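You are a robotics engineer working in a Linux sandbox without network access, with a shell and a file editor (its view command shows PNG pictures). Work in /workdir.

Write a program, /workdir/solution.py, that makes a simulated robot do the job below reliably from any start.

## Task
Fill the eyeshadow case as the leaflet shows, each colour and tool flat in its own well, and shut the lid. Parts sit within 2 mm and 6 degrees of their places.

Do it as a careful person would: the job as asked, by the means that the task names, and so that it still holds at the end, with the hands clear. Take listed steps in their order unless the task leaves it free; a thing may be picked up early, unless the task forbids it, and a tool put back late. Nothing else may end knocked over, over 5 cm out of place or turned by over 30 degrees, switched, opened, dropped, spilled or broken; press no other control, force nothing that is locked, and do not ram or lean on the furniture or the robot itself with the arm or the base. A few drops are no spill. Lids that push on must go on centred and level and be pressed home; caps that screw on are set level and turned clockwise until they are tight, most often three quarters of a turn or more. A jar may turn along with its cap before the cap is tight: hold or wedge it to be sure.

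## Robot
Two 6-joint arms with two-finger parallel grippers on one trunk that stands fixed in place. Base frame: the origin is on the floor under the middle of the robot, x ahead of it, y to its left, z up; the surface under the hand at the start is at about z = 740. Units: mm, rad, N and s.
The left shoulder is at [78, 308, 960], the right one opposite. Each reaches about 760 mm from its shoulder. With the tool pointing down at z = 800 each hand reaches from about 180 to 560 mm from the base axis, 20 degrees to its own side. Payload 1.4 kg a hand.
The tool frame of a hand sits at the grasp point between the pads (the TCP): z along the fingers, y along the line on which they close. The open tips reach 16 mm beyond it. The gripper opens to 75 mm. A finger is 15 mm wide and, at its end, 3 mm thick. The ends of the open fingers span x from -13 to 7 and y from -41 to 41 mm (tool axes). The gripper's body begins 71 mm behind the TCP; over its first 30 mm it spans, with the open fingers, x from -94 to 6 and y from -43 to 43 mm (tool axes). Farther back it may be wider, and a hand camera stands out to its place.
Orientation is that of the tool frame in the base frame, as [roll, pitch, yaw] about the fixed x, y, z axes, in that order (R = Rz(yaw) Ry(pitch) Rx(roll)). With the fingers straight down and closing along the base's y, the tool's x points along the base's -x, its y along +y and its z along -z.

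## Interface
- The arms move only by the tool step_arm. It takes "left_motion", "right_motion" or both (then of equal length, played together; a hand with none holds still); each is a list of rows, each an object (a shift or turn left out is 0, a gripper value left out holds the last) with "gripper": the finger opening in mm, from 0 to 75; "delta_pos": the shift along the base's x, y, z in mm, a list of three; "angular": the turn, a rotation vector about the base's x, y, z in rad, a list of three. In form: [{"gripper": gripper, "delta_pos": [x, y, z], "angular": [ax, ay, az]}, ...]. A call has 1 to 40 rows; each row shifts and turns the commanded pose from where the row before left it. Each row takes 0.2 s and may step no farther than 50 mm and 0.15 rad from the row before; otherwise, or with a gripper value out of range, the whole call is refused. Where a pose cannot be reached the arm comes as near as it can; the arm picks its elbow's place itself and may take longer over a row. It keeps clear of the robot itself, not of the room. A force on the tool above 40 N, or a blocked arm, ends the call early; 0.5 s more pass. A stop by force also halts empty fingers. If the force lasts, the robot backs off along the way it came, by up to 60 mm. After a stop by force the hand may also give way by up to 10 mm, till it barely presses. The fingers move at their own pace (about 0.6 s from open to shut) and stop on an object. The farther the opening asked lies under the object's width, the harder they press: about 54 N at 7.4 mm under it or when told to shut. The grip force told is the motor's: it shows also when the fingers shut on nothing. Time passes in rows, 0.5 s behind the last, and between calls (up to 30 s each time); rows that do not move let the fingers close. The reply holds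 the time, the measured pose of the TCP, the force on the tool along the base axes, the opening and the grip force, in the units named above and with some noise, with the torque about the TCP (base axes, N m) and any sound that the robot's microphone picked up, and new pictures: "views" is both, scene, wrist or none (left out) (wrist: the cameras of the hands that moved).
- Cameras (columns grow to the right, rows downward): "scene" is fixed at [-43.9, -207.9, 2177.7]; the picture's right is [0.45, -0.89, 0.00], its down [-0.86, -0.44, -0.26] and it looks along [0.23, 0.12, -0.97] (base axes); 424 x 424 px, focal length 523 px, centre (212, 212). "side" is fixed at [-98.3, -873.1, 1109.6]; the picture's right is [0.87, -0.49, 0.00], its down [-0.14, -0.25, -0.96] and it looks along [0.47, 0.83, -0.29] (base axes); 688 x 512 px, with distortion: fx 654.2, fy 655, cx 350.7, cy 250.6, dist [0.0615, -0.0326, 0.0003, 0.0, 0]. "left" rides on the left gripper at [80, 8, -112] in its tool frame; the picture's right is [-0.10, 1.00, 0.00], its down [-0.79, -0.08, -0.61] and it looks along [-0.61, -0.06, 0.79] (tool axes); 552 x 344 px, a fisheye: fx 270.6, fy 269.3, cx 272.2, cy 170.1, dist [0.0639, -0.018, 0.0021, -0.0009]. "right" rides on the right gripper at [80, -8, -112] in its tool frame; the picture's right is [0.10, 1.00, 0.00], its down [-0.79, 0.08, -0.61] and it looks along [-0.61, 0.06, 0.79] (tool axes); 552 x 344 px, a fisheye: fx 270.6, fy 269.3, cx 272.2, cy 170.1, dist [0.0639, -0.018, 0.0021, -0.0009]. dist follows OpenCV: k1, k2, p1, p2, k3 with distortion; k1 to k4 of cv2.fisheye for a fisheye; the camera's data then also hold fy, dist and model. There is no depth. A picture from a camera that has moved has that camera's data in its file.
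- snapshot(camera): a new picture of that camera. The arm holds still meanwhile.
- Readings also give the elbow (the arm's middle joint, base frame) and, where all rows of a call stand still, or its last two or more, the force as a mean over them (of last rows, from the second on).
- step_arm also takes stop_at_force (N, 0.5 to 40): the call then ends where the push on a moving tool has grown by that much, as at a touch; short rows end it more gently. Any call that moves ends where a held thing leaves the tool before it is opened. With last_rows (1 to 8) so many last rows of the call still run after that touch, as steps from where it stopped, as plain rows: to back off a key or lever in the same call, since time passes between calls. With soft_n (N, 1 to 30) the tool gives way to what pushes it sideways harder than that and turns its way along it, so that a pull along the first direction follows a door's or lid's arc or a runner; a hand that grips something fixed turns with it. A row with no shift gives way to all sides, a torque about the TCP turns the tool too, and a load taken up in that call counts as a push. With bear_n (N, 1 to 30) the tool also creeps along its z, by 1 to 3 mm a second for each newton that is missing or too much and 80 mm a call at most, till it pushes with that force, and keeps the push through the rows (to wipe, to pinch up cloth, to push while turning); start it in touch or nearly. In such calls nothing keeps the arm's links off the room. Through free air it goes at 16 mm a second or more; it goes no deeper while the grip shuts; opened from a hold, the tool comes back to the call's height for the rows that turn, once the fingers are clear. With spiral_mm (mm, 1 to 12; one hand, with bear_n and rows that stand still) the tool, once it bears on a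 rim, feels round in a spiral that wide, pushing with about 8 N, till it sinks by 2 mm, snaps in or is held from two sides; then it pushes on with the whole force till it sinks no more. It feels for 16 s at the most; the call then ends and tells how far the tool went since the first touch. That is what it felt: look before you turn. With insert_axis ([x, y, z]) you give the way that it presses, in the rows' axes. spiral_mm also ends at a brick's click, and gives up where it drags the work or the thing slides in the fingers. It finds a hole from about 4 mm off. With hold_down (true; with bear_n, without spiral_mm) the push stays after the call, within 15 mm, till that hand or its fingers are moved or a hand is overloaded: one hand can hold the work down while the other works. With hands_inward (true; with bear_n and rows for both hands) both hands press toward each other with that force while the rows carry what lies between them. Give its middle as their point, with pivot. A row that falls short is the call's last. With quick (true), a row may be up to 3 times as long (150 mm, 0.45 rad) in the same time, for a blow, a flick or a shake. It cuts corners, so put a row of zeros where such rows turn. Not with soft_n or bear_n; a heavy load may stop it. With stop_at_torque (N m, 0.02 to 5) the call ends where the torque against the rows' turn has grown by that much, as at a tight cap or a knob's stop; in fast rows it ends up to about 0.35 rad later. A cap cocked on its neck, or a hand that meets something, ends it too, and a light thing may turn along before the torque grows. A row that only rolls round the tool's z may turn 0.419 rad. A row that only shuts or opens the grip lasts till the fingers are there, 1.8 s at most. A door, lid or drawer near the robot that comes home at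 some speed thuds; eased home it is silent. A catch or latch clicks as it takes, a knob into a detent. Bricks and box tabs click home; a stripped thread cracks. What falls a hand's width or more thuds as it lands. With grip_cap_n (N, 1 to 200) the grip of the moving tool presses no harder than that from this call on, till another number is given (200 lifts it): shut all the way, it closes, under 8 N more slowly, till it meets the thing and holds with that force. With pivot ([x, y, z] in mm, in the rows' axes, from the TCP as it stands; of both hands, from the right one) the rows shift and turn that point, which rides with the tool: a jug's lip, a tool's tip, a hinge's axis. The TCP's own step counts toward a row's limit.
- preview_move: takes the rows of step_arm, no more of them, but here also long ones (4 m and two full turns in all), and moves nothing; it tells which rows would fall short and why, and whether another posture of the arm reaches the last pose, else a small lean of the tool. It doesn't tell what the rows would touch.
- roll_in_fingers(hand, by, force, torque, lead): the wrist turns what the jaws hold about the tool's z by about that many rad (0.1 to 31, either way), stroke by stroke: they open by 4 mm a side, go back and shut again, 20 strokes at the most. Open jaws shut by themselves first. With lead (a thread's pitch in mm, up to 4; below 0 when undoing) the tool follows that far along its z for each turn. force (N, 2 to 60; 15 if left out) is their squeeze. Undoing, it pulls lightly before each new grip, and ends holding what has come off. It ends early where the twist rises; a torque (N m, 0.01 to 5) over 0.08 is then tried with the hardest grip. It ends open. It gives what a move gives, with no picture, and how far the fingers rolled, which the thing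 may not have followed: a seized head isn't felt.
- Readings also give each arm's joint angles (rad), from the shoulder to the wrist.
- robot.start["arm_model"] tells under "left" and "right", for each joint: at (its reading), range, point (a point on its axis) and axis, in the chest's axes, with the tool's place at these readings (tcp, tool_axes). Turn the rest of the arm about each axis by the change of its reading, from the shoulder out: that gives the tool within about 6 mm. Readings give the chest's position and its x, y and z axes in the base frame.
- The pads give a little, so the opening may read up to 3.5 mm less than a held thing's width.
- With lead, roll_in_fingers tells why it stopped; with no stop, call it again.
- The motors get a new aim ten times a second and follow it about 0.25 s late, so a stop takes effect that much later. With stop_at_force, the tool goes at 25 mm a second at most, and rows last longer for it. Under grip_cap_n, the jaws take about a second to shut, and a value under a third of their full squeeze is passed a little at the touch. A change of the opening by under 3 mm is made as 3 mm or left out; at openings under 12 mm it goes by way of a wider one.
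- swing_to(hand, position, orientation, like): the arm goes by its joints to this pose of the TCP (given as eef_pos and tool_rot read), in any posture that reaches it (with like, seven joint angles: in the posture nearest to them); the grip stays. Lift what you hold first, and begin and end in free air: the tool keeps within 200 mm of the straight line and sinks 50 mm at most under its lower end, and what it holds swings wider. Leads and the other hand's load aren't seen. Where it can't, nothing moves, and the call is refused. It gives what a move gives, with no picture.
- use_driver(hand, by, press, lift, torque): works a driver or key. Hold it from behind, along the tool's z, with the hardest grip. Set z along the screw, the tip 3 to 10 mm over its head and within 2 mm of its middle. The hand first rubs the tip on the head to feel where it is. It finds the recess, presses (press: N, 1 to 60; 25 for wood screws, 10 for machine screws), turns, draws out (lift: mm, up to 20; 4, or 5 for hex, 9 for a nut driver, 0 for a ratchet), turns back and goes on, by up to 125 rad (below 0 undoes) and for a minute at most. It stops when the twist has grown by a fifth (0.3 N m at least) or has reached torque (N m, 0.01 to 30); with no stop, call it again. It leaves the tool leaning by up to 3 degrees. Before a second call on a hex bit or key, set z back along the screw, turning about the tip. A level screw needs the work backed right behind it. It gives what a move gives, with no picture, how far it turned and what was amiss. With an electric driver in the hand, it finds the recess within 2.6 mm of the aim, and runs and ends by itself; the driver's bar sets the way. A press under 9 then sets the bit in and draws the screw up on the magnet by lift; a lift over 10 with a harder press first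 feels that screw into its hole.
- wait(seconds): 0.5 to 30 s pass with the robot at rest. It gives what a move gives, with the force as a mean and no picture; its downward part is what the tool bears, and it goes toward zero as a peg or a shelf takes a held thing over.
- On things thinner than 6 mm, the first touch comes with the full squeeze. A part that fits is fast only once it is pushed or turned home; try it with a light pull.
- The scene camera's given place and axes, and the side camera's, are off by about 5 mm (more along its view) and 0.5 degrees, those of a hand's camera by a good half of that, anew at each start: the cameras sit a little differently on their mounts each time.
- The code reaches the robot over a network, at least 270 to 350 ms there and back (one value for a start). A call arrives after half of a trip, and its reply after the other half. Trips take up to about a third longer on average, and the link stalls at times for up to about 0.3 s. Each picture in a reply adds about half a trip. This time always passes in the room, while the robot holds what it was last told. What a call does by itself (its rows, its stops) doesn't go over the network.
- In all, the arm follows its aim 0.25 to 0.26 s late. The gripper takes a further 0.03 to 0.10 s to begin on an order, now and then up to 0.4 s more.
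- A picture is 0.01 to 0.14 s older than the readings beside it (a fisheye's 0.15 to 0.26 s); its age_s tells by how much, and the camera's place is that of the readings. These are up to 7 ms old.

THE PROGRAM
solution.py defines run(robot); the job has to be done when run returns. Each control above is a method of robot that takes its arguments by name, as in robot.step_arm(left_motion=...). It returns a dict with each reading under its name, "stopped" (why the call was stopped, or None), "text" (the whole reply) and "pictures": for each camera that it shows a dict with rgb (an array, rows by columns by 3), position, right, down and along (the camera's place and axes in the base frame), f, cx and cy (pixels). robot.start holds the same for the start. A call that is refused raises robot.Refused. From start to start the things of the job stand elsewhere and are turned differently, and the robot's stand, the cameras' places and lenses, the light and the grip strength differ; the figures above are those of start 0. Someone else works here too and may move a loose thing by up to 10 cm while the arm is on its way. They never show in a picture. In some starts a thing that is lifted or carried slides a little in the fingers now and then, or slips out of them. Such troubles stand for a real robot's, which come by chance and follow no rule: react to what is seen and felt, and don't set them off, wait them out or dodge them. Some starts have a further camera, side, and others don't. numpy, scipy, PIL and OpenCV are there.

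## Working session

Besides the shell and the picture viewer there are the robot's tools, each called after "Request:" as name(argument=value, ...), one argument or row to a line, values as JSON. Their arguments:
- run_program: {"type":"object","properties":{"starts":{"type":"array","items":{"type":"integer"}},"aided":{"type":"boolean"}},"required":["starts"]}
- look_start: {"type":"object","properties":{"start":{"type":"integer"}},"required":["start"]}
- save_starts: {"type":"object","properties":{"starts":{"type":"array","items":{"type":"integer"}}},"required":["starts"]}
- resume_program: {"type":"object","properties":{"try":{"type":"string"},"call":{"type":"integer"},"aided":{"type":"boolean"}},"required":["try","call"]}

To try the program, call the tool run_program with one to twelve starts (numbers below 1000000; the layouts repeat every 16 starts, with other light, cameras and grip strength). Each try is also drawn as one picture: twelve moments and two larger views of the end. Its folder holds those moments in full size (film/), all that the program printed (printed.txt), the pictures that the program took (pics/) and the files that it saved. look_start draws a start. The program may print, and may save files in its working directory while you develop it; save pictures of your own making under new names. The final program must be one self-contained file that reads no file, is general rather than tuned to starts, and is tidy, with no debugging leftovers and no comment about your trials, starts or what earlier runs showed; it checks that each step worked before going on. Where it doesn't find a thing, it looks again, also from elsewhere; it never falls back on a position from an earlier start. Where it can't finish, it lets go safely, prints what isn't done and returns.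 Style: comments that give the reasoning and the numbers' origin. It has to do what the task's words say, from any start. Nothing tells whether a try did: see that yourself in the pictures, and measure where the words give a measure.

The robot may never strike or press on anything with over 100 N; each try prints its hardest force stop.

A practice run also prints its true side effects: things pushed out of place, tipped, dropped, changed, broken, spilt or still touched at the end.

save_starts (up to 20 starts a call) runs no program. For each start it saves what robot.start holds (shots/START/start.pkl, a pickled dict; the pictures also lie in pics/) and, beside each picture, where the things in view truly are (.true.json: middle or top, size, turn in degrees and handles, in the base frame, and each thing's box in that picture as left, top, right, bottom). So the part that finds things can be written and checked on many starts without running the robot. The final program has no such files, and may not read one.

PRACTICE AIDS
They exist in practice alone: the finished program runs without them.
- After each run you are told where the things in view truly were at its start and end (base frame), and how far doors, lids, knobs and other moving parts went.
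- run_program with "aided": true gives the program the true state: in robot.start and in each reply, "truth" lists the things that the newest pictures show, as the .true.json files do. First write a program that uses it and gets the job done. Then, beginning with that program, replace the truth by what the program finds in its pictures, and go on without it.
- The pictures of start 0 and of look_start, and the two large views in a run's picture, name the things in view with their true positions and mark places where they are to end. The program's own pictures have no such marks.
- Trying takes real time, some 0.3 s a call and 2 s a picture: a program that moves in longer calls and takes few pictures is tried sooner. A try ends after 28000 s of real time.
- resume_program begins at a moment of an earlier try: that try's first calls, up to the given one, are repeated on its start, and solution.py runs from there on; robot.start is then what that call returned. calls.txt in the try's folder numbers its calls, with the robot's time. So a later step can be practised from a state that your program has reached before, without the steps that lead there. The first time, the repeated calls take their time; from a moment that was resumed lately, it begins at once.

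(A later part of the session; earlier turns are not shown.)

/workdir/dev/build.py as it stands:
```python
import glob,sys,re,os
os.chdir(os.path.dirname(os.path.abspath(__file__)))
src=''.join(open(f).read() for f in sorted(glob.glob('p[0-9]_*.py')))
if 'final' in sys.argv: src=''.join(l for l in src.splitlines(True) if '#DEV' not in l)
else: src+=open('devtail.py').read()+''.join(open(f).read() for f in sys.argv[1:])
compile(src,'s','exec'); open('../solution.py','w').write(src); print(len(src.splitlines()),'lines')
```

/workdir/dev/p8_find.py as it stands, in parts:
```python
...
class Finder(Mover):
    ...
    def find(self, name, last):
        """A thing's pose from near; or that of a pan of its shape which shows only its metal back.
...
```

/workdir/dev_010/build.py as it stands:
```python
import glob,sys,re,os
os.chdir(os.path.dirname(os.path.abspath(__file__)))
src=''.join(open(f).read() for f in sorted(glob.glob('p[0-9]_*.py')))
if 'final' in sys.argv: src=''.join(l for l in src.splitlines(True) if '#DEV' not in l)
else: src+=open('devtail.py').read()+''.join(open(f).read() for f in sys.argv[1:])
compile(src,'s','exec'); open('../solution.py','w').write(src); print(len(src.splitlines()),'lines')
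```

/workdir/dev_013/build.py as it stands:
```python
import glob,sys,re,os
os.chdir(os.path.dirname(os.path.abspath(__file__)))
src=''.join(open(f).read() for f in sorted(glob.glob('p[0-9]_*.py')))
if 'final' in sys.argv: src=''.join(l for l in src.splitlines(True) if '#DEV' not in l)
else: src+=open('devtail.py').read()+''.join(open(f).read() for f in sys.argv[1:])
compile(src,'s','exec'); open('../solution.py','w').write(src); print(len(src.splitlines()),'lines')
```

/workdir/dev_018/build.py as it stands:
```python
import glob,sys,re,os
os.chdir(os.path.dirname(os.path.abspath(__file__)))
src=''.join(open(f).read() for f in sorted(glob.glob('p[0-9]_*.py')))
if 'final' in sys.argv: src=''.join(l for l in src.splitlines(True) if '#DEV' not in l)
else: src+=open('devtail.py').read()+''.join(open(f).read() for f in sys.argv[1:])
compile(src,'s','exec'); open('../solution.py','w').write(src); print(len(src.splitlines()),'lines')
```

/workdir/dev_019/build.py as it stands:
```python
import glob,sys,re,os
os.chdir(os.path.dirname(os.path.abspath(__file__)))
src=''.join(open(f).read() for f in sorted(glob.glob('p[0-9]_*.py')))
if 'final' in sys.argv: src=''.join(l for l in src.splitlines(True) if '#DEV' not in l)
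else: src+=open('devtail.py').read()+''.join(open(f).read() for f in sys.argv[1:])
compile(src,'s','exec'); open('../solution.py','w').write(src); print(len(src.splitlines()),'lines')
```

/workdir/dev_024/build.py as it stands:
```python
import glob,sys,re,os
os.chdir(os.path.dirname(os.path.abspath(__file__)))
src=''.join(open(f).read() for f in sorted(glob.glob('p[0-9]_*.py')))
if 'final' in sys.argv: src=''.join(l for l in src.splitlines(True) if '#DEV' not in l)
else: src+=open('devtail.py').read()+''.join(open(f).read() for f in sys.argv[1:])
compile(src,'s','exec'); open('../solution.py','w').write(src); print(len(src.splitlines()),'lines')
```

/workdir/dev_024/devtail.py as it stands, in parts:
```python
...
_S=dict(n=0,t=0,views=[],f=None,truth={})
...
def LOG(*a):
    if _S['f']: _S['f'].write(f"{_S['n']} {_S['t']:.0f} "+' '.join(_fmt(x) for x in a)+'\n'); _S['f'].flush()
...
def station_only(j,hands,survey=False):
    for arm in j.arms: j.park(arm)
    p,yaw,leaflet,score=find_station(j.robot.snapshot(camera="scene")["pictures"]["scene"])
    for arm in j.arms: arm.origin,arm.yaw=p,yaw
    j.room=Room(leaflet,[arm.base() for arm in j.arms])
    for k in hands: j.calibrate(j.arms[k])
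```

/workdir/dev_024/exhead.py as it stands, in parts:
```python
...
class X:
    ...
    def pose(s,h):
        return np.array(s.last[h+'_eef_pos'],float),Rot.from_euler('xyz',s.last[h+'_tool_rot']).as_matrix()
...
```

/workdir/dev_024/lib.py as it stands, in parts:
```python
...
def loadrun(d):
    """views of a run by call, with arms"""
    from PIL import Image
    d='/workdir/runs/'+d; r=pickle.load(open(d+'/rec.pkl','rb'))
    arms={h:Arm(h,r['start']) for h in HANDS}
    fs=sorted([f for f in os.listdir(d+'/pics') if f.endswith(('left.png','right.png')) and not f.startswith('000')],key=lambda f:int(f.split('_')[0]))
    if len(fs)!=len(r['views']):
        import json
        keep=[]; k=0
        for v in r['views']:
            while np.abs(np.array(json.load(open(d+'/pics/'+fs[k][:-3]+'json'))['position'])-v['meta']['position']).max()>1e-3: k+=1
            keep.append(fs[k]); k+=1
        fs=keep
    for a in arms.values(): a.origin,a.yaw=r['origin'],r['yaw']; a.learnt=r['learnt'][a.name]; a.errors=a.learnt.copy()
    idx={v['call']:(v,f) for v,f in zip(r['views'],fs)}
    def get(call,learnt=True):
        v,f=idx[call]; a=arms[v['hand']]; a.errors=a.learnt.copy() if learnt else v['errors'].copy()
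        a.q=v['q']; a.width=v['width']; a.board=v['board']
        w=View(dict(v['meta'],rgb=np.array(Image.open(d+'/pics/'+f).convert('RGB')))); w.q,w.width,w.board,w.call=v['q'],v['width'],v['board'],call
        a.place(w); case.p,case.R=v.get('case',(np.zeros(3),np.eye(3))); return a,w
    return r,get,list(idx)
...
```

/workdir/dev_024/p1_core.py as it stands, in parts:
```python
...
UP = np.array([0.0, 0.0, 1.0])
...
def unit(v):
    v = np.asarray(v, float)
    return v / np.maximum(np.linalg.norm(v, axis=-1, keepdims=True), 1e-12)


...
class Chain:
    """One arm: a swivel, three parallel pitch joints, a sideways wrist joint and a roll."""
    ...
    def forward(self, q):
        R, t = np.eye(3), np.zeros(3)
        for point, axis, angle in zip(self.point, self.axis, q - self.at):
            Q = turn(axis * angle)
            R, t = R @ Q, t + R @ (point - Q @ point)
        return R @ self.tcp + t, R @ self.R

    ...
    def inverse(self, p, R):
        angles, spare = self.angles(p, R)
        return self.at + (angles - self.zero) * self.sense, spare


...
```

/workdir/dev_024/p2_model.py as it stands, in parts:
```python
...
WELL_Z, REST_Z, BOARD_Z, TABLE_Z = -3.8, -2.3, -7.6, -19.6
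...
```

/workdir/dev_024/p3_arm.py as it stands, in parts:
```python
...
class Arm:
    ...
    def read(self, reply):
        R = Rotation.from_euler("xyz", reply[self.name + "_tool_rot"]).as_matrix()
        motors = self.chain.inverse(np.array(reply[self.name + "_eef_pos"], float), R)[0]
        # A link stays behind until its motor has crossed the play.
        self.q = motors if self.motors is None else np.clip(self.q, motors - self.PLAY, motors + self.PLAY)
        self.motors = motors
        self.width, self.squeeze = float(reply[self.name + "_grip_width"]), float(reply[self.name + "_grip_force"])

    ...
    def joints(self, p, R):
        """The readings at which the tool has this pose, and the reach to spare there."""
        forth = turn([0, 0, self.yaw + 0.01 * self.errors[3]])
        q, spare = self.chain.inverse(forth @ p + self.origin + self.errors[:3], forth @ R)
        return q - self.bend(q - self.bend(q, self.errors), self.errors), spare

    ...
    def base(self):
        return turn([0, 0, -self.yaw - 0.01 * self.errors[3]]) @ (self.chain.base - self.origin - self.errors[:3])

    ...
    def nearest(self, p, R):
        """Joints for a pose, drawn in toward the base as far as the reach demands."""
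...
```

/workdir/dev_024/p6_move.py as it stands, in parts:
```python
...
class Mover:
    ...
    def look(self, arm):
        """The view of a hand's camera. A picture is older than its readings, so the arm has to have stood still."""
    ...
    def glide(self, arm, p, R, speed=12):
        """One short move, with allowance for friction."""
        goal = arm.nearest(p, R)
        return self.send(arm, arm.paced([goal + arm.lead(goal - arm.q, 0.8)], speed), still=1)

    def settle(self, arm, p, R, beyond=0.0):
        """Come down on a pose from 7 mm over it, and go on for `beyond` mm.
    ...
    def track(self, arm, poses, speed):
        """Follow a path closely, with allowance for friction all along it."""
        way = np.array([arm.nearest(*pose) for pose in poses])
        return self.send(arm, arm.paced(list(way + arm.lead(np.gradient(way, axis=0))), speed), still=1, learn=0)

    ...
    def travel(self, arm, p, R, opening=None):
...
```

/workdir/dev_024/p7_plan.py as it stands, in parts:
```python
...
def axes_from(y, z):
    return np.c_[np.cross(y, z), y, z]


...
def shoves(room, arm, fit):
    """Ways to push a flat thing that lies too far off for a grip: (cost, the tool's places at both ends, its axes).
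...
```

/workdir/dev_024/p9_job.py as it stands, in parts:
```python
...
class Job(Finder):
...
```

```bash
cd /workdir/dev; cat > /tmp/a.py <<'E'
from lib import *
r,get,calls=loadrun('024_start106'); a,v=get(578)
z=unit([0.79,-0.11,-0.6]); y=unit(np.array([-0.6,0.08,-0.8])); y=unit(y-z*(y@z)); R=axes_from(y,z)
p=np.array([261.36,308.57,-7.07]); end=np.array([250.47,310.11,-7.07]); low=-2.2*UP
print('base',a.base(),a.chain.upper,a.chain.fore,a.chain.hand,a.chain.wrist,a.chain.shoulder)
for at in np.linspace(p,end,6):
    q=a.nearest(at+low,R); print(q,a.joints(at+low,R)[1],a.pose(q)[0]-at,a.chain.forward(q)[0], a.chain.inverse(*a.chain.forward(q))[0]-q)
print(a.chain.zero,a.chain.at,a.chain.sense)
E
python3 -c "exec(open('/tmp/a.py').read())"; sed -n 576,588p ../runs/024_start106/calls.txt
```

```text
base [-451.14  414.93  161.2 ] 264.0337857169041 252.2016256886541 74.02374196611387 [ -44.01   -0.08 -166.3 ] [ 20.04 960.1 ]
[0.09 1.6  0.45 0.24 1.54 1.46] 2.427428209226264 [ 0.01  0.03 -2.19] [759.4  190.08 734.52] [-0.  0. -0.  0.  0. -0.]
[0.09 1.56 0.52 0.2  1.54 1.46] 4.603410254145615 [ 0.    0.03 -2.19] [757.13 190.42 734.54] [-0.  0. -0.  0.  0. -0.]
[0.09 1.53 0.58 0.17 1.54 1.46] 6.7791940354681515 [ 0.    0.03 -2.19] [754.87 190.76 734.56] [-0.  0. -0.  0.  0. -0.]
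[0.09 1.51 0.63 0.15 1.54 1.46] 8.954777065737346 [ 0.    0.03 -2.19] [752.63 191.09 734.57] [-0. -0. -0.  0.  0. -0.]
[0.09 1.49 0.67 0.13 1.54 1.46] 11.130156815916791 [ 0.    0.03 -2.19] [750.4  191.42 734.58] [-0. -0. -0.  0.  0. -0.]
[0.08 1.47 0.71 0.11 1.53 1.46] 13.305330714522881 [ 0.    0.03 -2.19] [748.17 191.76 734.59] [-0. -0. -0.  0.  0. -0.]
[ 0.45  0.1   1.44 -1.54 -0.02  0.44] [-0.45  0.1   1.68  1.37  1.59 -0.44] [-1.  1.  1.  1. -1. -1.]
576 1586.1 s step_arm
577 1587.1 s swing_to
578 1588.2 s step_arm
579 1602.9 s step_arm
580 1606.9 s step_arm
581 1609.5 s step_arm
582 1613.1 s step_arm
583 1617.6 s step_arm
584 1618.6 s step_arm
585 1619.8 s step_arm
586 1625.9 s step_arm
587 1627.0 s step_arm
588 1635.8 s step_arm
```

```bash
cd /workdir/dev; cat > e_far.py <<'E'
CAP=420
def experiment(robot):
    j=Job(robot); station_only(j,[0]); arm=j.arms[0]; j.arms=[arm]
    fit=j.find('purple',np.array([60,240,BOARD_Z])); LOG('found',fit.p)
    send=j.send
    def s2(arm,aims=(),*a,**k):
        if len(aims) and len(aims)<25 and globals().get('VERB'):
            for q in aims: LOG('    aim',q*1000//1,arm.pose(q)[0])
        r=send(arm,aims,*a,**k)
        LOG('  q',arm.motors*1000//1,'robot',np.array(j.reply['left_joint angles'])[Chain.USED]*1000,'aim',arm.aim*1000//1,'pose',arm.pose()[0],'F',_S['leftF'])
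        return r
    j.send=s2
    ways=sorted(shoves(j.room,arm,fit),key=lambda w:w[0])
    for w in ways[:5]: LOG('way',w[0],w[1],w[2],w[3][:,2],w[3][:,1],arm.joints(w[1],w[3])[1])
    cost,p,end,R=ways[0]; arm.errors=arm.learnt.copy()
    j.travel(arm,p+24*UP,R,0); j.look(arm)
    globals()['VERB']=1
    miss=j.settle(arm,p,R,beyond=5.0); j.look(arm)
    low=UP*(np.clip(miss[2],-3,2)-1)
    j.track(arm,[(at+low,R) for at in np.linspace(p,end,6)],6); j.look(arm); j.look(arm)
    globals()['VERB']=0
    j.glide(arm,arm.pose()[0]-8*unit(end-p)+28*UP,R); j.look(arm)
E
python3 build.py e_far.py
```

```text
2377 lines
```

Request:
run_program(
  starts=[106],
  aided=true,
)

```text
start 106: the program ran to its end; ended at 126 s after 45 calls; force stops 0; side effects: none; picture: runs/025_start106/film.png
truly, at the start (base frame, mm): white eyeshadow pan middle [374.0, 237.0, 751.0], turned 88.0 degrees; yellow eyeshadow pan middle [691.0, 83.0, 756.0], turned -31.0 degrees; orange eyeshadow pan middle [370.0, 61.0, 753.0], turned -93.0 degrees; red eyeshadow pan middle [533.0, 239.0, 751.0], turned 92.0 degrees; pink eyeshadow pan middle [370.0, 189.0, 754.0], turned -90.0 degrees; purple eyeshadow pan middle [746.0, 201.0, 745.0], turned -125.0 degrees; green eyeshadow pan middle [510.0, 124.0, 756.0], turned -103.0 degrees; teal eyeshadow pan middle [562.0, 95.0, 756.0], turned 41.0 degrees; blue eyeshadow pan middle [460.0, 114.0, 756.0], turned 95.0 degrees; grey eyeshadow pan middle [620.0, 95.0, 756.0], turned -91.0 degrees; brown eyeshadow pan middle [453.0, 241.0, 750.0], turned 104.0 degrees; black eyeshadow pan middle [353.0, 111.0, 744.0], turned 82.0 degrees; deep pearl pan middle [464.0, -513.0, 744.0], turned 0.0 degrees; deep champagne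 pan middle [580.0, -432.0, 756.0], turned 168.0 degrees; deep rose pan middle [389.0, -381.0, 756.0], turned -101.0 degrees; deep bronze pan middle [517.0, -329.0, 756.0], turned 16.0 degrees
truly, at the end (base frame, mm): white eyeshadow pan middle [374.0, 237.0, 751.0], turned 88.0 degrees; yellow eyeshadow pan middle [691.0, 83.0, 756.0], turned -31.0 degrees; orange eyeshadow pan middle [370.0, 61.0, 753.0], turned -93.0 degrees; red eyeshadow pan middle [533.0, 239.0, 751.0], turned 92.0 degrees; pink eyeshadow pan middle [370.0, 189.0, 754.0], turned -90.0 degrees; purple eyeshadow pan middle [745.0, 201.0, 745.0], turned -125.0 degrees; green eyeshadow pan middle [510.0, 124.0, 756.0], turned -103.0 degrees; teal eyeshadow pan middle [562.0, 95.0, 756.0], turned 41.0 degrees; blue eyeshadow pan middle [460.0, 114.0, 756.0], turned 95.0 degrees; grey eyeshadow pan middle [620.0, 95.0, 756.0], turned -91.0 degrees; brown eyeshadow pan middle [453.0, 241.0, 750.0], turned 104.0 degrees; black eyeshadow pan middle [353.0, 111.0, 744.0], turned 82.0 degrees; deep pearl pan middle [464.0, -513.0, 744.0], turned 0.0 degrees; deep champagne pan middle [580.0, -432.0, 756.0], turned 168.0 degrees; deep rose pan middle [389.0, -381.0, 756.0], turned -101.0 degrees; deep bronze pan middle [517.0, -329.0, 756.0], turned 16.0 degrees
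```

```bash
cd /workdir; sed -n '/found/,$p' runs/025_start106/log.txt | cut -c1-260; cd dev; sed -i "s/a.learnt=r\['learnt'\]\[a.name\]/a.learnt=r['learnt'].get(a.name,a.learnt)/" lib.py; python3 - <<'E'
import pickle
print([v['call'] for v in pickle.load(open('/workdir/runs/025_start106/rec.pkl','rb'))['views']])
E
```

```text
31 93 found [253.03 314.77 -10.62]
31 93 way 12.85 [260.74 307.92  -7.07] [249.85 309.45  -7.07] [ 0.79 -0.11 -0.6 ] [-0.6   0.08 -0.8 ] 2.94
31 93 way 12.92 [262.33 319.23  -7.07] [251.43 320.76  -7.07] [ 0.79 -0.11 -0.6 ] [ 0.6  -0.08  0.8 ] 3.02
31 93 way 15.84 [262.3  306.96  -7.5 ] [251.4  308.49  -7.5 ] [ 0.81 -0.11 -0.57] [-0.57  0.08 -0.82] 5.27
31 93 way 15.92 [264.09 319.73  -7.5 ] [253.2  321.26  -7.5 ] [ 0.81 -0.11 -0.57] [ 0.57 -0.08  0.82] 5.34
31 93 way inf [268.82 305.29  -8.16] [252.97 307.52  -8.16] [ 0.84 -0.12 -0.53] [-0.52  0.07 -0.85] 3.92
32 105   q [  82. 1498.  534.  246. 1524. 1445.] robot [  82. 1496.  541.  244. 1524. 1447.] aim [  86. 1512.  525.  247. 1534. 1452.] pose [261.93 310.64  20.83] F [ 8. -0. -2.]
33 106   q [  82. 1494.  549.  241. 1524. 1446.] robot [  82. 1494.  552.  241. 1524. 1447.] aim [  86. 1512.  525.  247. 1534. 1452.] pose [260.56 310.72  18.45] F [-1.  1.  0.]
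33 106 not still [-1.37  0.08 -2.38]
34 107   q [  82. 1494.  549.  241. 1524. 1446.] robot [  82. 1494.  552.  241. 1524. 1447.] aim [  86. 1512.  525.  247. 1534. 1452.] pose [260.56 310.72  18.35] F [-2.  1.  1.]
34 107     aim [  82. 1526.  514.  241. 1534. 1447.] [261.91 311.14  10.53]
34 107     aim [  77. 1541.  504.  236. 1535. 1442.] [262.36 314.34   5.87]
34 107     aim [  73. 1555.  493.  231. 1535. 1438.] [262.73 317.54   1.2 ]
34 107     aim [  69. 1570.  482.  225. 1536. 1433.] [263.04 320.76  -3.47]
34 107     aim [  69. 1570.  482.  225. 1536. 1433.] [263.04 320.76  -3.47]
34 107     aim [  83. 1572.  480.  245. 1537. 1453.] [259.44 310.61  -6.9 ]
34 107     aim [  86. 1577.  474.  246. 1539. 1455.] [259.16 308.83  -8.34]
34 107     aim [  91. 1584.  466.  249. 1543. 1459.] [258.75 306.29 -10.39]
34 107     aim [  93. 1591.  458.  250. 1545. 1461.] [258.59 305.01 -12.22]
34 107     aim [  93. 1599.  450.  250. 1545. 1461.] [258.67 305.01 -13.84]
34 107     aim [  93. 1606.  443.  250. 1545. 1461.] [258.75 305.   -15.37]
34 107     aim [  93. 1613.  435.  250. 1545. 1461.] [258.8  305.   -16.91]
34 107     aim [  93. 1620.  427.  250. 1545. 1461.] [258.85 304.99 -18.45]
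35 111   q [  89. 1637.  371.  251. 1531. 1453.] robot [  89. 1634.  380.  246. 1534. 1454.] aim [  93. 1626.  413.  261. 1544. 1460.] pose [265.62 306.79  -6.43] F [ 6.  0. -2.]
35 111   settle [ 5.   -0.41  0.64] [ -0.17 -53.41  92.53 -12.95   4.13   0.62] [  4. -12.  42.  10.  13.   8.] [ 0.  1. -1.  0.  0.  0.]
36 112   q [  89. 1633.  380.  239. 1532. 1454.] robot [  89. 1634.  379.  239. 1532. 1454.] aim [  93. 1626.  413.  261. 1544. 1460.] pose [266.51 306.81  -5.06] F [ 7. -0.  0.]
36 112 not still [0.89 0.03 1.37]
37 114   q [  89. 1630.  386.  236. 1532. 1454.] robot [  89. 1634.  380.  239. 1534. 1454.] aim [  93. 1626.  413.  261. 1544. 1460.] pose [266.42 306.81  -5.06] F [ 6.  0. -1.]
37 114     aim [  92. 1623.  415.  259. 1544. 1460.] [259.1  305.18 -17.58]
37 114     aim [  91. 1615.  424.  255. 1542. 1459.] [259.69 305.59 -14.95]
37 114     aim [  90. 1602.  438.  249. 1540. 1457.] [260.61 306.27 -10.57]
37 114     aim [  88. 1586.  454.  242. 1537. 1454.] [261.66 307.1   -5.29]
37 114     aim [  86. 1571.  471.  234. 1534. 1452.] [262.63 307.94  -0.  ]
37 114     aim [  85. 1518.  575.  180. 1533. 1451.] [259.42 308.69   1.67]
37 114     aim [  84. 1474.  666.  132. 1532. 1450.] [255.07 309.29   1.64]
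37 114     aim [  84. 1452.  713.  108. 1532. 1450.] [252.46 309.66   1.62]
37 114     aim [  84. 1445.  727.  100. 1532. 1450.] [251.58 309.78   1.61]
38 116   q [  85. 1380.  733.  -11. 1526. 1457.] robot [  86. 1381.  733.   -9. 1527. 1457.] aim [  84. 1447.  722.  106. 1532. 1451.] pose [274.71 305.67  67.52] F [-12.   1.   6.]
39 118   q [  85. 1406.  754.   54. 1525. 1456.] robot [  86. 1408.  752.   56. 1527. 1457.] aim [  84. 1447.  722.  106. 1532. 1451.] pose [258.9  306.72  26.7 ] F [-14.   0.   4.]
39 118 not still [-15.81   1.06 -40.82]
40 119   q [  85. 1415.  749.   80. 1525. 1456.] robot [  86. 1415.  749.   82. 1527. 1457.] aim [  84. 1447.  722.  106. 1532. 1451.] pose [254.91 307.02  17.59] F [-12.   2.   3.]
40 119 not still [-3.99  0.3  -9.1 ]
41 120   q [  85. 1416.  748.   80. 1525. 1456.] robot [  86. 1415.  749.   82. 1527. 1457.] aim [  84. 1447.  722.  106. 1532. 1451.] pose [255.01 307.01  17.59] F [-12.   1.   3.]
42 121   q [  85. 1415.  748.   80. 1525. 1456.] robot [  86. 1415.  747.   82. 1527. 1457.] aim [  84. 1447.  722.  106. 1532. 1451.] pose [255.01 307.01  17.69] F [-12.   2.   3.]
43 124   q [  90. 1505.  473.  331. 1536. 1453.] robot [  91. 1504.  476.  328. 1536. 1454.] aim [  94. 1468.  503.  326. 1545. 1448.] pose [260.4  306.68  27.15] F [11. -1. -2.]
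44 125   q [  90. 1502.  487.  328. 1535. 1452.] robot [  91. 1503.  487.  328. 1536. 1454.] aim [  94. 1468.  503.  326. 1545. 1448.] pose [258.47 306.83  23.12] F [10. -1. -3.]
44 125 not still [-1.92  0.15 -4.03]
45 126   q [  90. 1502.  487.  328. 1535. 1452.] robot [  91. 1503.  487.  328. 1536. 1454.] aim [  94. 1468.  503.  326. 1545. 1448.] pose [258.47 306.79  23.13] F [ 9. -1. -2.]
45 126 END cpu 33.24
[6, 8, 10, 12, 14, 16, 18, 20, 22, 24, 26, 28, 31, 34, 37, 41, 42, 45]
```

```bash
cd /workdir && wc -l dev/p*.py && cat dev/p3_arm.py
```

```text
   237 dev/p1_core.py
   208 dev/p2_model.py
   252 dev/p3_arm.py
   331 dev/p4_pans.py
    71 dev/p5_room.py
   196 dev/p6_move.py
   289 dev/p7_plan.py
   276 dev/p8_find.py
   440 dev/p9_job.py
    21 dev/prof.py
  2321 total


# ---------------------------------------------------------------- an arm and its camera

class Arm:
    """An arm's readings and what has been learnt of where it truly is.

    The unknowns, with their likely size: the case's place and yaw as this arm sees it, the zero errors of five
    joints (the swivel's is part of the case's place), the sag of three, and the camera's shift and turn on its
    mount. Angles are in 0.01 rad, so that all are of one order.
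    """
    SPREAD = np.array([15, 15, 4, 5] + [2, 2, 4, 4, 4] + [1, 1, 1] + [2.5] * 3 + [0.4] * 3)
    PLAY = np.array([2.5, 0, 0, 0, 1.5, 1.5]) * 1e-3
    FRICTION = np.array([7, 16, 15, 13, 9, 9]) * 1e-3  # rad by which each joint trails its aim
    STIFFNESS = np.array([75, 75, 75, 10, 10, 10]) * 1e3  # N mm per rad between aim and joint
    # The readings give the camera's place only roughly rounded; this is their mean (place, turn in degrees).
    MOUNT = {"left": ([80.1, 7.9, -112.8], [-28.43, -31.38, 91.77]),
             "right": ([80.0, -7.9, -112.9], [-30.56, -27.72, 81.10])}

    def __init__(self, name, start):
        self.name, self.side = name, 1 if name == "left" else -1
        self.chain = Chain(start["arm_model"][name], np.array(start["chest position"]), np.array(start["chest axes"]))
        self.origin, self.yaw = np.zeros(3), 0.0
        self.errors = np.zeros(len(self.SPREAD))
        self.learnt = self.errors.copy()
        self.board, self.lens = np.full(3, 128.0), None  # the board's colour as last seen, and any one view
        self.lag = np.array([-self.FRICTION, self.FRICTION])
        self.motors = None
        self.read(start)
        self.command, self.opening = self.chain.forward(self.q), min(self.width, 75.0)
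        self.adrift = True  # the robot's own idea of the command may differ by some millimetres
        self.steps = 0  # rows since the two were last made to agree
        self.refused = []  # postures that the robot would not take

    def read(self, reply):
        R = Rotation.from_euler("xyz", reply[self.name + "_tool_rot"]).as_matrix()
        motors = self.chain.inverse(np.array(reply[self.name + "_eef_pos"], float), R)[0]
        # A link stays behind until its motor has crossed the play.
        self.q = motors if self.motors is None else np.clip(self.q, motors - self.PLAY, motors + self.PLAY)
        self.motors = motors
        self.width, self.squeeze = float(reply[self.name + "_grip_width"]), float(reply[self.name + "_grip_force"])

    def bend(self, q, errors):
        """True less read joint angles: the zero errors, and sag that grows with each link's lever."""
        links = np.cumsum(((q - self.chain.at) * self.chain.sense + self.chain.zero)[1:4])
        levers = np.cumsum((np.sin(links) * [0.5, 0.5, 0.5])[::-1])[::-1]
        return 0.01 * np.r_[0, errors[4:7] + errors[9:12] * levers, errors[7:9]]

    def pose(self, q=None, errors=None):
        """The tool's true place and axes."""
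        q, errors = self.q if q is None else q, self.errors if errors is None else errors
        p, R = self.chain.forward(q + self.bend(q, errors))
        back = turn([0, 0, -self.yaw - 0.01 * errors[3]])
        return back @ (p - self.origin - errors[:3]), back @ R

    def joints(self, p, R):
        """The readings at which the tool has this pose, and the reach to spare there."""
        forth = turn([0, 0, self.yaw + 0.01 * self.errors[3]])
        q, spare = self.chain.inverse(forth @ p + self.origin + self.errors[:3], forth @ R)
        return q - self.bend(q - self.bend(q, self.errors), self.errors), spare

    def mount(self, errors=None):
        errors = self.errors if errors is None else errors
        place, turned = self.MOUNT[self.name]
        return place + errors[12:15], turn(0.01 * errors[15:18]) @ turn(rad(turned))

    def camera(self, q, errors=None):
        (p, R), (place, axes) = self.pose(q, errors), self.mount(errors)
        return p + R @ place, R @ axes

    def view(self, picture):
        """A picture just taken, with its camera's true place and the gripper masked."""
        view = View(picture)
        view.q, view.width = self.q.copy(), self.width
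        self.place(view)
        board = board_colour(view)
        view.board = self.board = self.board if board is None else board
        return view

    def place(self, view, margin=3):
        view.p, view.R = self.camera(view.q)
        view.hidden[:] = 0
        shapes = [np.array([[7, y, z] for y in (-48, 0, 48) for z in (-100, -57)])]
        for side in (-1, 1):
            inner, outer, rear, knee, heel, pad = finger_corners(view.width, side)
            down = np.array([0, side * 7, -18])
            shapes += [[inner, outer, rear, knee, (rear + pad) / 2],
                       [knee, (rear + pad) / 2, pad, pad + [-20, 0, -22], heel, heel + down, heel + [0, 0, -50]]]
        for shape in shapes:
            uv = view.pixel(np.array(shape), *self.mount())
            cv2.fillConvexPoly(view.hidden, cv2.convexHull(np.round(uv).astype(np.int32)), 1)
        view.hidden = cv2.dilate(view.hidden, np.ones((2 * margin + 1,) * 2, np.uint8))

    def calibrate(self, case_views, finger_views, reaches):
        """Fit the unknowns to the case's outline and to the fingers' own; gives the share of the first that fits."""
        for reach in reaches:
            fingers, cases = [], []
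            for view in finger_views:
                view.p, view.R = self.mount()
                view.hidden[:] = 0
                fingers.append((view, *find_steps(view, finger_outline(view.width), min(reach, 3))))
            for view in case_views:
                self.place(view)
                cases.append((view, *find_steps(view, case_outline(view.p), reach)))

            def misfit(errors):
                # The joints' play blurs the case's evidence, the fingers' is sharp: it is weighted fourfold.
                mount = self.mount(errors)
                return np.concatenate(
                    [((v.pixel(X, *self.camera(v.q, errors)) - uv) * n).sum(1) for v, X, uv, n in cases]
                    + [4 * ((v.pixel(X, *mount) - uv) * n).sum(1) for v, X, uv, n in fingers])

            self.errors = solve(misfit, self.errors, self.SPREAD, 4.0, max(1.5, reach / 4), rounds=1)
        hits = (np.abs(misfit(self.errors)[:sum(len(c[1]) for c in cases)]) < 1.5).sum()
        return hits / max(1, sum(v.shows(v.pixel(case_outline(v.p)[:, 0]), 6).sum() for v in case_views))

    def trim(self, view, empty):
        """Fit the case's place, and the arm's last errors, to the edges of the case and of these wells in one picture.

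        Gives the view relative to the case, or None if the case is not about there.
        """
        spread = np.array([3, 3, 1.5, 0.8, 0.15, 0.15, 0.45, 0.45, 0.25])

        def state(x):
            return case.p + np.r_[x[:2], 0], case.R @ turn(0.01 * x[2] * UP), self.learnt + np.r_[0, 0, x[3], 0, x[4:], np.zeros(9)]

        def eye(x):
            at, axes, errors = state(x)
            p, R = self.camera(view.q, errors)
            return (p - at) @ axes, axes.T @ R

        def attempt(reaches):
            x = np.zeros(len(spread))
            for reach in reaches:
                near.p, near.R = eye(x)
                edge = np.concatenate([case_outline(near.p)] + [well_outline(near.p, name) for name in empty if reach < 4])
                X, uv, n = find_steps(near, edge, reach)
                x = solve(lambda x: ((near.pixel(X, *eye(x)) - uv) * n).sum(1), x, spread, 1.0, max(0.5, reach / 6), rounds=1)
            hits = (np.abs(((near.pixel(X, *eye(x)) - uv) * n).sum(1)) < 1).sum()
            return hits / max(near.shows(near.pixel(edge[:, 0]), 6).sum(), 30), x

        # A wide search may lock on to the bright things just inside the edge, a narrow one may miss the edge.
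        near = copy.copy(view)
        support, x = max(map(attempt, ((5, 3, 2.5), (8, 5, 3, 2.5), (14, 7, 3, 2.5))), key=lambda found: found[0])
        near.p, near.R = eye(x)
        LOG('trim', x, support) #DEV
        if support < 0.5:
            return None
        case.p, case.R, self.errors = state(x)
        view.p, view.R = self.camera(view.q)
        return near

    def base(self):
        return turn([0, 0, -self.yaw - 0.01 * self.errors[3]]) @ (self.chain.base - self.origin - self.errors[:3])

    def bearing(self, p):
        return np.arctan2(*(p - self.base())[1::-1])

    def leeway(self, q):
        """How far the hand is from where the robot, going by its readings, would refuse to take it.

        That is the plate on which the arms stand, their swivels and the post between them (sizes by preview_move).
        """
        p, R = self.chain.forward(q)
        x, y, z = (p + HAND @ R.T).T
        bx, by, bz = self.chain.base
        plate = outside(np.c_[x - bx, z - bz], np.array([-300, -300]), np.array([116, -58]))
        return min(plate.min(), np.hypot(x - bx, np.abs(y) - abs(by)).min() - 80, np.hypot(x, y).min() - 50)

    def effort(self, p, R):
        """How awkward a pose is: infinite out of reach, growing near the ends of the reach and of the joints."""
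        q, spare = self.joints(p, R)
        room = np.minimum(q - self.chain.range[:, 0], self.chain.range[:, 1] - q).min()
        if spare < 2 or room < 0.06 or any(np.abs(q - bad).max() < 0.1 for bad in self.refused):
            return np.inf
        leeway = self.leeway(q) if (turn(self.yaw * UP) @ p + self.origin)[0] < 380 else np.inf
        ends = np.maximum(0, 1 - np.array([spare / 40, room / 0.4, leeway / 30])) ** 2 @ [5, 3, 6]
        return ends + 0.15 * q[5] ** 2 + (np.arccos(np.clip(-R[2, 2], -1, 1)) / 0.6) ** 2 if leeway > 7 else np.inf

    def nearest(self, p, R):
        """Joints for a pose, drawn in toward the base as far as the reach demands."""
        for _ in range(4):
            q, spare = self.joints(p, R)
            if spare >= 1.5:
                break
            p = p - (2 - spare) * 1.1 * heading(self.bearing(p))
        return np.clip(q, self.chain.range[:, 0] + 0.03, self.chain.range[:, 1] - 0.03)

    def lead(self, change, share=1.0):
        """How far beyond a goal the aim must lie for friction to let each joint get there."""
        return share * np.where(change > 0, self.lag[1] + self.PLAY, self.lag[0] - self.PLAY) * np.tanh(np.abs(change) / 0.002)

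    def levers(self, point):
        """How a point that rides with the tool moves with each joint, in mm per rad."""
        p, R = self.pose()
        moved = [self.pose(self.q + 1e-4 * e) for e in np.eye(6)]
        return np.array([at + axes @ ((point - p) @ R) - point for at, axes in moved]) / 1e-4

    def rows(self, aims, opening):
        """Pairs of a row of step_arm and the pose that it commands, along these aims and within a row's limits.

        The robot drops steps of a small fraction of a millimetre, so these are saved up for a later row.
        """
        low = self.chain.range[:, 0] + [0.02, 0.02, 0.06, 0.02, 0.02, 0.02]
        last, (at, axes), pairs = self.aim, self.command, []
        for goal in np.clip(aims, low, self.chain.range[:, 1] - 0.02):
            p, R = self.chain.forward(goal)
            count = max(np.linalg.norm(p - at) / 47, np.linalg.norm(turn_of(R @ axes.T)) / 0.14)
            for last in np.linspace(last, goal, 2 if count <= 1 else int(1.5 * count) + 2)[1:]:
                p, R = self.chain.forward(last)
                shift, turned = (p - at).round(1), turn_of(R @ axes.T).round(3)
                shift, turned = shift * (np.abs(shift).max() > 0.45), turned * (np.abs(turned).max() > 0.0025)
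                at, axes = at + shift, turn(turned) @ axes
                pairs.append(({"delta_pos": shift.tolist(), "angular": turned.tolist(), "gripper": opening}, (at, axes)))
        return pairs

    @property
    def aim(self):
        return self.chain.inverse(*self.command)[0]

    def paced(self, corners, speed):
        """Aims along a polygon in joint space, starting and ending gently; `speed` is the top one in mm a row."""
        fine = np.concatenate([np.linspace(a, b, 8, endpoint=False) for a, b in zip([self.aim, *corners], corners)] + [corners[-1:]])
        poses = [self.chain.forward(q) for q in fine]
        steps = [max(np.linalg.norm(b[0] - a[0]) / speed, np.linalg.norm(turn_of(b[1] @ a[1].T)) / min(0.13, speed / 150), 1e-6)
                 for a, b in zip(poses, poses[1:])]
        way = np.r_[0, np.cumsum(steps)]
        count = int(np.ceil(way[-1] + min(3, 2 * np.sqrt(way[-1]))))
        pace = np.minimum(np.minimum(np.arange(count), np.arange(count)[::-1]) + 0.5, 3)
        marks = np.cumsum(pace) / pace.sum() * way[-1]
        return np.array([np.interp(marks, way, joint) for joint in fine.T]).T

    def find_fingers(self, view):
        """Slide the mount till the fingers' outline lies on that in the picture, then fit it."""
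        edge, best = finger_outline(view.width), (-np.inf, None)
        for dx in np.arange(-9, 9.1, 1.5):
            for dy in np.arange(-8, 8.1):
                self.errors[12:14] = dx, dy
                view.p, view.R = self.mount()
                uv, n = across(view, edge)
                contrast = view.sample(view.grey, uv + 2 * n) - view.sample(view.grey, uv - 2 * n)
                best = max(best, (np.minimum(contrast, 40).sum(), (dx, dy)))
        self.errors[12:14] = best[1]
        self.calibrate([], [view], (3, 3))

    def find_case(self, view, span):
        """Shift and turn the case till its outline has dark inside and light outside."""
        self.place(view, 6)
        outline = [(cv2.GaussianBlur(view.grey, (0, 0), 2), case_outline(view.p)[::2])]
        shift, yaw, _ = match(view, outline, around(0, span, 4), around(0, span, 4), around(0, span / 400, 0.02), 5)
        self.errors[:3] += turn([0, 0, self.yaw + 0.01 * self.errors[3]]) @ shift
        self.errors[3] += 100 * yaw
```

```bash
cd /workdir && cat dev/p6_move.py
```

```text
# ---------------------------------------------------------------- moving

class Stuck(Exception):
    """A step cannot be done from where things are."""


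class Mover:
    """The two arms, moved one at a time while the other waits at its side of the table."""

    def __init__(self, robot):
        self.robot = robot
        self.arms = [Arm(name, robot.start) for name in HANDS]
        self.room, self.busy, self.reply, self.clicked = None, None, robot.start, False

    def note_reply(self, reply):
        self.reply = reply
        self.clicked |= "click" in reply["text"]
        for arm in self.arms:
            arm.read(reply)

    def send(self, arm, aims=(), still=0, opening=None, learn=0.25, **options):
        """Run the arm through these aims, then `still` rows with a new opening if given. False if it ended early."""
        before = arm.q
        pairs = arm.rows(aims, arm.opening) if len(aims) else []
        arm.opening = arm.opening if opening is None else float(np.clip(opening, 0, 75))
        pairs += [({"gripper": arm.opening}, pairs[-1][1] if pairs else arm.command)] * still
        arm.steps += len(pairs)
        for k in range(0, len(pairs), 40):
            self.note_reply(self.robot.step_arm(**{arm.name + "_motion": [row for row, _ in pairs[k:k + 40]]}, **options))
            # After a stop, or a row that fell short, the robot counts the next shift from about where the tool is.
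            if self.reply["stopped"] or "out of reach" in self.reply["text"]:
                LOG('STOPPED', self.reply["stopped"], arm.name, arm.pose()[0], arm.pose()[1][:, 2], np.degrees(arm.q).round()) #DEV
                arm.command, arm.adrift = arm.chain.forward(arm.motors), True
                return False
            arm.command = pairs[k:k + 40][-1][1]
        # A joint that has just moved trails its aim by its friction.
        lag = arm.aim - arm.motors
        for k, way in enumerate((-1, 1)):
            fresh = (way * (arm.q - before) > 0.004) & (not arm.adrift) & (way * lag > 0.1 * arm.FRICTION) & (way * lag < 2.2 * arm.FRICTION)
            arm.lag[k] += learn * fresh * (lag - arm.lag[k])
        return True

    def anchor(self, arm):
        """In free air: give the command as a whole pose, so that the robot and the program agree on it again."""
        p, R = arm.command
        try:
            self.note_reply(self.robot.swing_to(hand=arm.name, position=p.tolist(), like=self.reply[arm.name + "_joint angles"],
                                                orientation=Rotation.from_matrix(R).as_euler("xyz").tolist()))
            arm.adrift, arm.steps = bool(self.reply["stopped"]), 0
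        except self.robot.Refused as why:
            LOG('anchor refused', why) #DEV
            pass

    def look(self, arm):
        """The view of a hand's camera. A picture is older than its readings, so the arm has to have stood still."""
        for _ in range(4):
            before = arm.pose()[0]
            self.send(arm, still=1, learn=0, views="wrist")
            if arm.name in self.reply["pictures"] and np.linalg.norm(arm.pose()[0] - before) < 1.0:
                break
            LOG('not still', arm.pose()[0] - before) #DEV
        pictures = self.reply["pictures"] or self.robot.snapshot(camera=arm.name)["pictures"]
        return arm.view(pictures[arm.name])

    def grip(self, arm, opening):
        """Move the fingers alone. Their jolt shakes the joints toward the aim, so the aim is first set where they are."""
        self.send(arm, [arm.motors] * 2, still=2, opening=opening, learn=0)

    def glide(self, arm, p, R, speed=12):
        """One short move, with allowance for friction."""
        goal = arm.nearest(p, R)
        return self.send(arm, arm.paced([goal + arm.lead(goal - arm.q, 0.8)], speed), still=1)

    def settle(self, arm, p, R, beyond=0.0):
        """Come down on a pose from 7 mm over it, and go on for `beyond` mm.

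        A joint that starts from rest jumps by a millimetre or two, but one that has run for a while trails its
        aim steadily. So each joint backs off and comes in from a known side, those not needed for sinking first.
        Gives by how much the tool misses the pose, or None if the robot did not go through with the move.
        """
        goal = arm.nearest(p, R)
        down = arm.nearest(p - UP, R) - goal
        sinking = np.abs(down) > 0.0008
        way = np.where(sinking, np.sign(down), [1, 1, -1, 1, 1, 1])
        start = goal - way * np.maximum(7 * np.abs(down), 0.006 + 2 * arm.PLAY)
        ahead, behind = arm.lead(way), arm.lead(-way)
        first = start + np.where((arm.q - start) * way < -0.002, ahead, behind)
        count = max(2, int(np.linalg.norm(arm.pose()[0] - p) / 6))
        aims = [*np.linspace(arm.aim, first, count + 1)[1:], first]
        aims += [start + (goal - start) * np.where(sinking, k / 4, min(k / 2.5, 1)) + ahead for k in (0.3, 1, 2, 3, 4)]
        aims += [goal + ahead + down * sinking * depth for depth in np.linspace(0, beyond, int(np.ceil(beyond / 1.8)) + 1)[1:]]
        if not self.send(arm, aims, still=1, learn=0):
            arm.refused.append(goal)
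            return None
        lag = arm.aim - arm.motors
        clean = (way * lag > 0) & (way * lag < 2.5 * arm.FRICTION) & (beyond == 0)
        for k, sense in enumerate((-1, 1)):
            arm.lag[k] += 0.5 * (clean & (way == sense)) * (lag - arm.lag[k])
        LOG('  settle', (arm.pose()[0] - p) @ turn([0, 0, arm.bearing(p)]), (goal - arm.q) * 1e3, (lag * 1e3).round(), sinking * way) #DEV
        return arm.pose()[0] - p

    def drag(self, arm, point, shift, press, pull):
        """Slide a point that touches the case by a few mm, and end with these forces (N) downward and onward.

        The wrist's two soft joints make the shift, and the shoulder bears down. The other joints only take their
        share of the load, and so stay where their friction holds them.
        """
        levers, move = arm.levers(point), np.zeros(6)
        move[3:5] = np.linalg.solve(levers[3:5, :2].T, shift[:2])
        move[1] = -(move @ levers)[2] / levers[1, 2]
        lead = arm.lead(np.r_[0, -levers[1, 2], 0, move[3:5] / 4, 0])
        pressing = arm.motors + lead * [1, 1, 1, 0, 0, 1] + levers @ (-press * UP) / arm.STIFFNESS
        goal = arm.motors + move + lead + levers @ (pull * unit(shift) - press * UP) / arm.STIFFNESS
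        return self.send(arm, np.linspace(pressing, goal, 8), still=2, learn=0)

    def track(self, arm, poses, speed):
        """Follow a path closely, with allowance for friction all along it."""
        way = np.array([arm.nearest(*pose) for pose in poses])
        return self.send(arm, arm.paced(list(way + arm.lead(np.gradient(way, axis=0))), speed), still=1, learn=0)

    def route(self, arm, p, R):
        """Joint poses that lead to a pose, as low as is clear: what slips out on the way should not fall far."""
        (here, axes), goal, width = arm.pose(), arm.nearest(p, R), max(arm.width, arm.opening)
        points = np.concatenate([finger_points(width), body_points(width)])
        best = (-np.inf, None)
        for height in (-99, 33, 39, 48, 62, 90, 130, 170):
            # It may have to keep in front of the lid, and away from the robot.
            for near, far in ((-np.inf, np.inf), (-np.inf, 20), (-40, 20)):
                ends = [(at + UP * max(0, height - at[2]), a) for at, a in ((here, axes), (p, R))]
                between = [(np.r_[np.clip(at[0], near, far), at[1:]], a) for at, a in ends if not near < at[0] < far]
                corners = [arm.q] + [arm.nearest(*pose) for pose in ends[:1] + between + ends[1:]] + [goal]
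                way = [q for a, b in zip(corners[1:-2], corners[2:-1]) for q in np.linspace(a, b, 14)]
                X = np.array([at + points @ a.T for at, a in map(arm.pose, way)])
                gap = np.minimum(self.room.gap(X), X[..., 2] - ground(X, 5)).min(1)
                gap = np.minimum(gap, [arm.leeway(q) + 9 for q in way])
                # The arm strays some 10 mm from a fast path; a held pan hangs 5 mm below the tips.
                spare = gap.min() - min(16, max(gap[0], 6) - 1, max(gap[-1], 6) - 1) if height < 0 else gap.min() - 16
                if spare >= 0 and (height > 0 or gap.min() > 14 or np.linalg.norm(p - here) < 25):
                    return corners[1:]
                if gap.min() > best[0] + 2 and height > 0:
                    best = (gap.min(), corners[1:])
        LOG('tight route', best[0]) #DEV
        return best[1]

    def travel(self, arm, p, R, opening=None):
        if self.busy not in (None, arm):
            self.park(self.busy)
        self.busy = arm
        if opening is not None:
            arm.opening = float(opening)
        corners = self.route(arm, p, R)
        last = next((c for c in corners[-2::-1] if np.abs(c - corners[-1]).max() > 0.01), arm.q)
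        # Coming down, the soft arm is late anyway; the allowance for friction is kept small.
        corners[-1] = corners[-1] + arm.lead(corners[-1] - last, 0.6)
        arrived = self.send(arm, arm.paced(corners, 42), still=1)
        if arrived and (arm.adrift or arm.steps > 150 and arm.opening > arm.width - 2):
            self.anchor(arm)
        elif not arrived and not self.reply["stopped"]:
            arm.refused.append(corners[-1])
        return arrived

    def park(self, arm):
        q = arm.chain.inverse(arm.chain.base * [1, 1, 0] + [170, 190 * arm.side, 930], tool_axes(0.84 * arm.side))[0]
        self.send(arm, arm.paced(self.route(arm, *arm.pose(q)) if self.room else [q], 45))
        self.busy = None

    def look_at(self, arm, target, distance=175, facing=(), avoid=(), opening=None):
        """A picture of a place. The camera should see the sides `facing`, and `avoid` looking as from these places."""
        place, _ = arm.mount()
        width = arm.opening if opening is None else opening
        options = []
        for yaw in arm.bearing(target) + rad([0, -30, 30, -60, 60, -90, 90, -110, 110]):
            for pitch in rad([0, 15, 30, 42, -18, -36]):
                R = tool_axes(yaw, pitch)
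                # The picture is free of the fingers up to 29 degrees from the tool's axis, and wide to the sides.
                for aside in (0, -0.5, 0.5):
                    sight = R @ unit([-0.33, aside, 1])
                    for far in (1, 1.25, 1.6, 2.1):
                        p = target - sight * distance * far - R @ place
                        cost = 3 * (far - 1) + abs(aside) + 0.2 * abs(wrap(yaw - arm.bearing(target)))
                        cost += sum(12 * max(0, 0.75 + sight @ n) for n in facing)
                        cost += sum(14 * max(0, 0.5 - np.linalg.norm(sight - unit(target - eye))) for eye in avoid)
                        options += [(cost, p, R)] * int(22 < p[2] < 260)
        best = (np.inf,)
        for cost, p, R in sorted(options, key=lambda option: option[0]):
            if cost > best[0]:
                break
            cost += 0.5 * arm.effort(p, R)
            if cost < best[0] and self.room.stand(np.linspace(p + R @ place, target, 20)).min() > 15:
                best = min(best, (cost + 2 * self.room.crowding(p - 10 * UP, R, width), p, R), key=lambda option: option[0])
        if best[0] == np.inf:
            raise Stuck("there is no clear place to look from")
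        self.travel(arm, *best[1:], opening)
        return self.look(arm)
```

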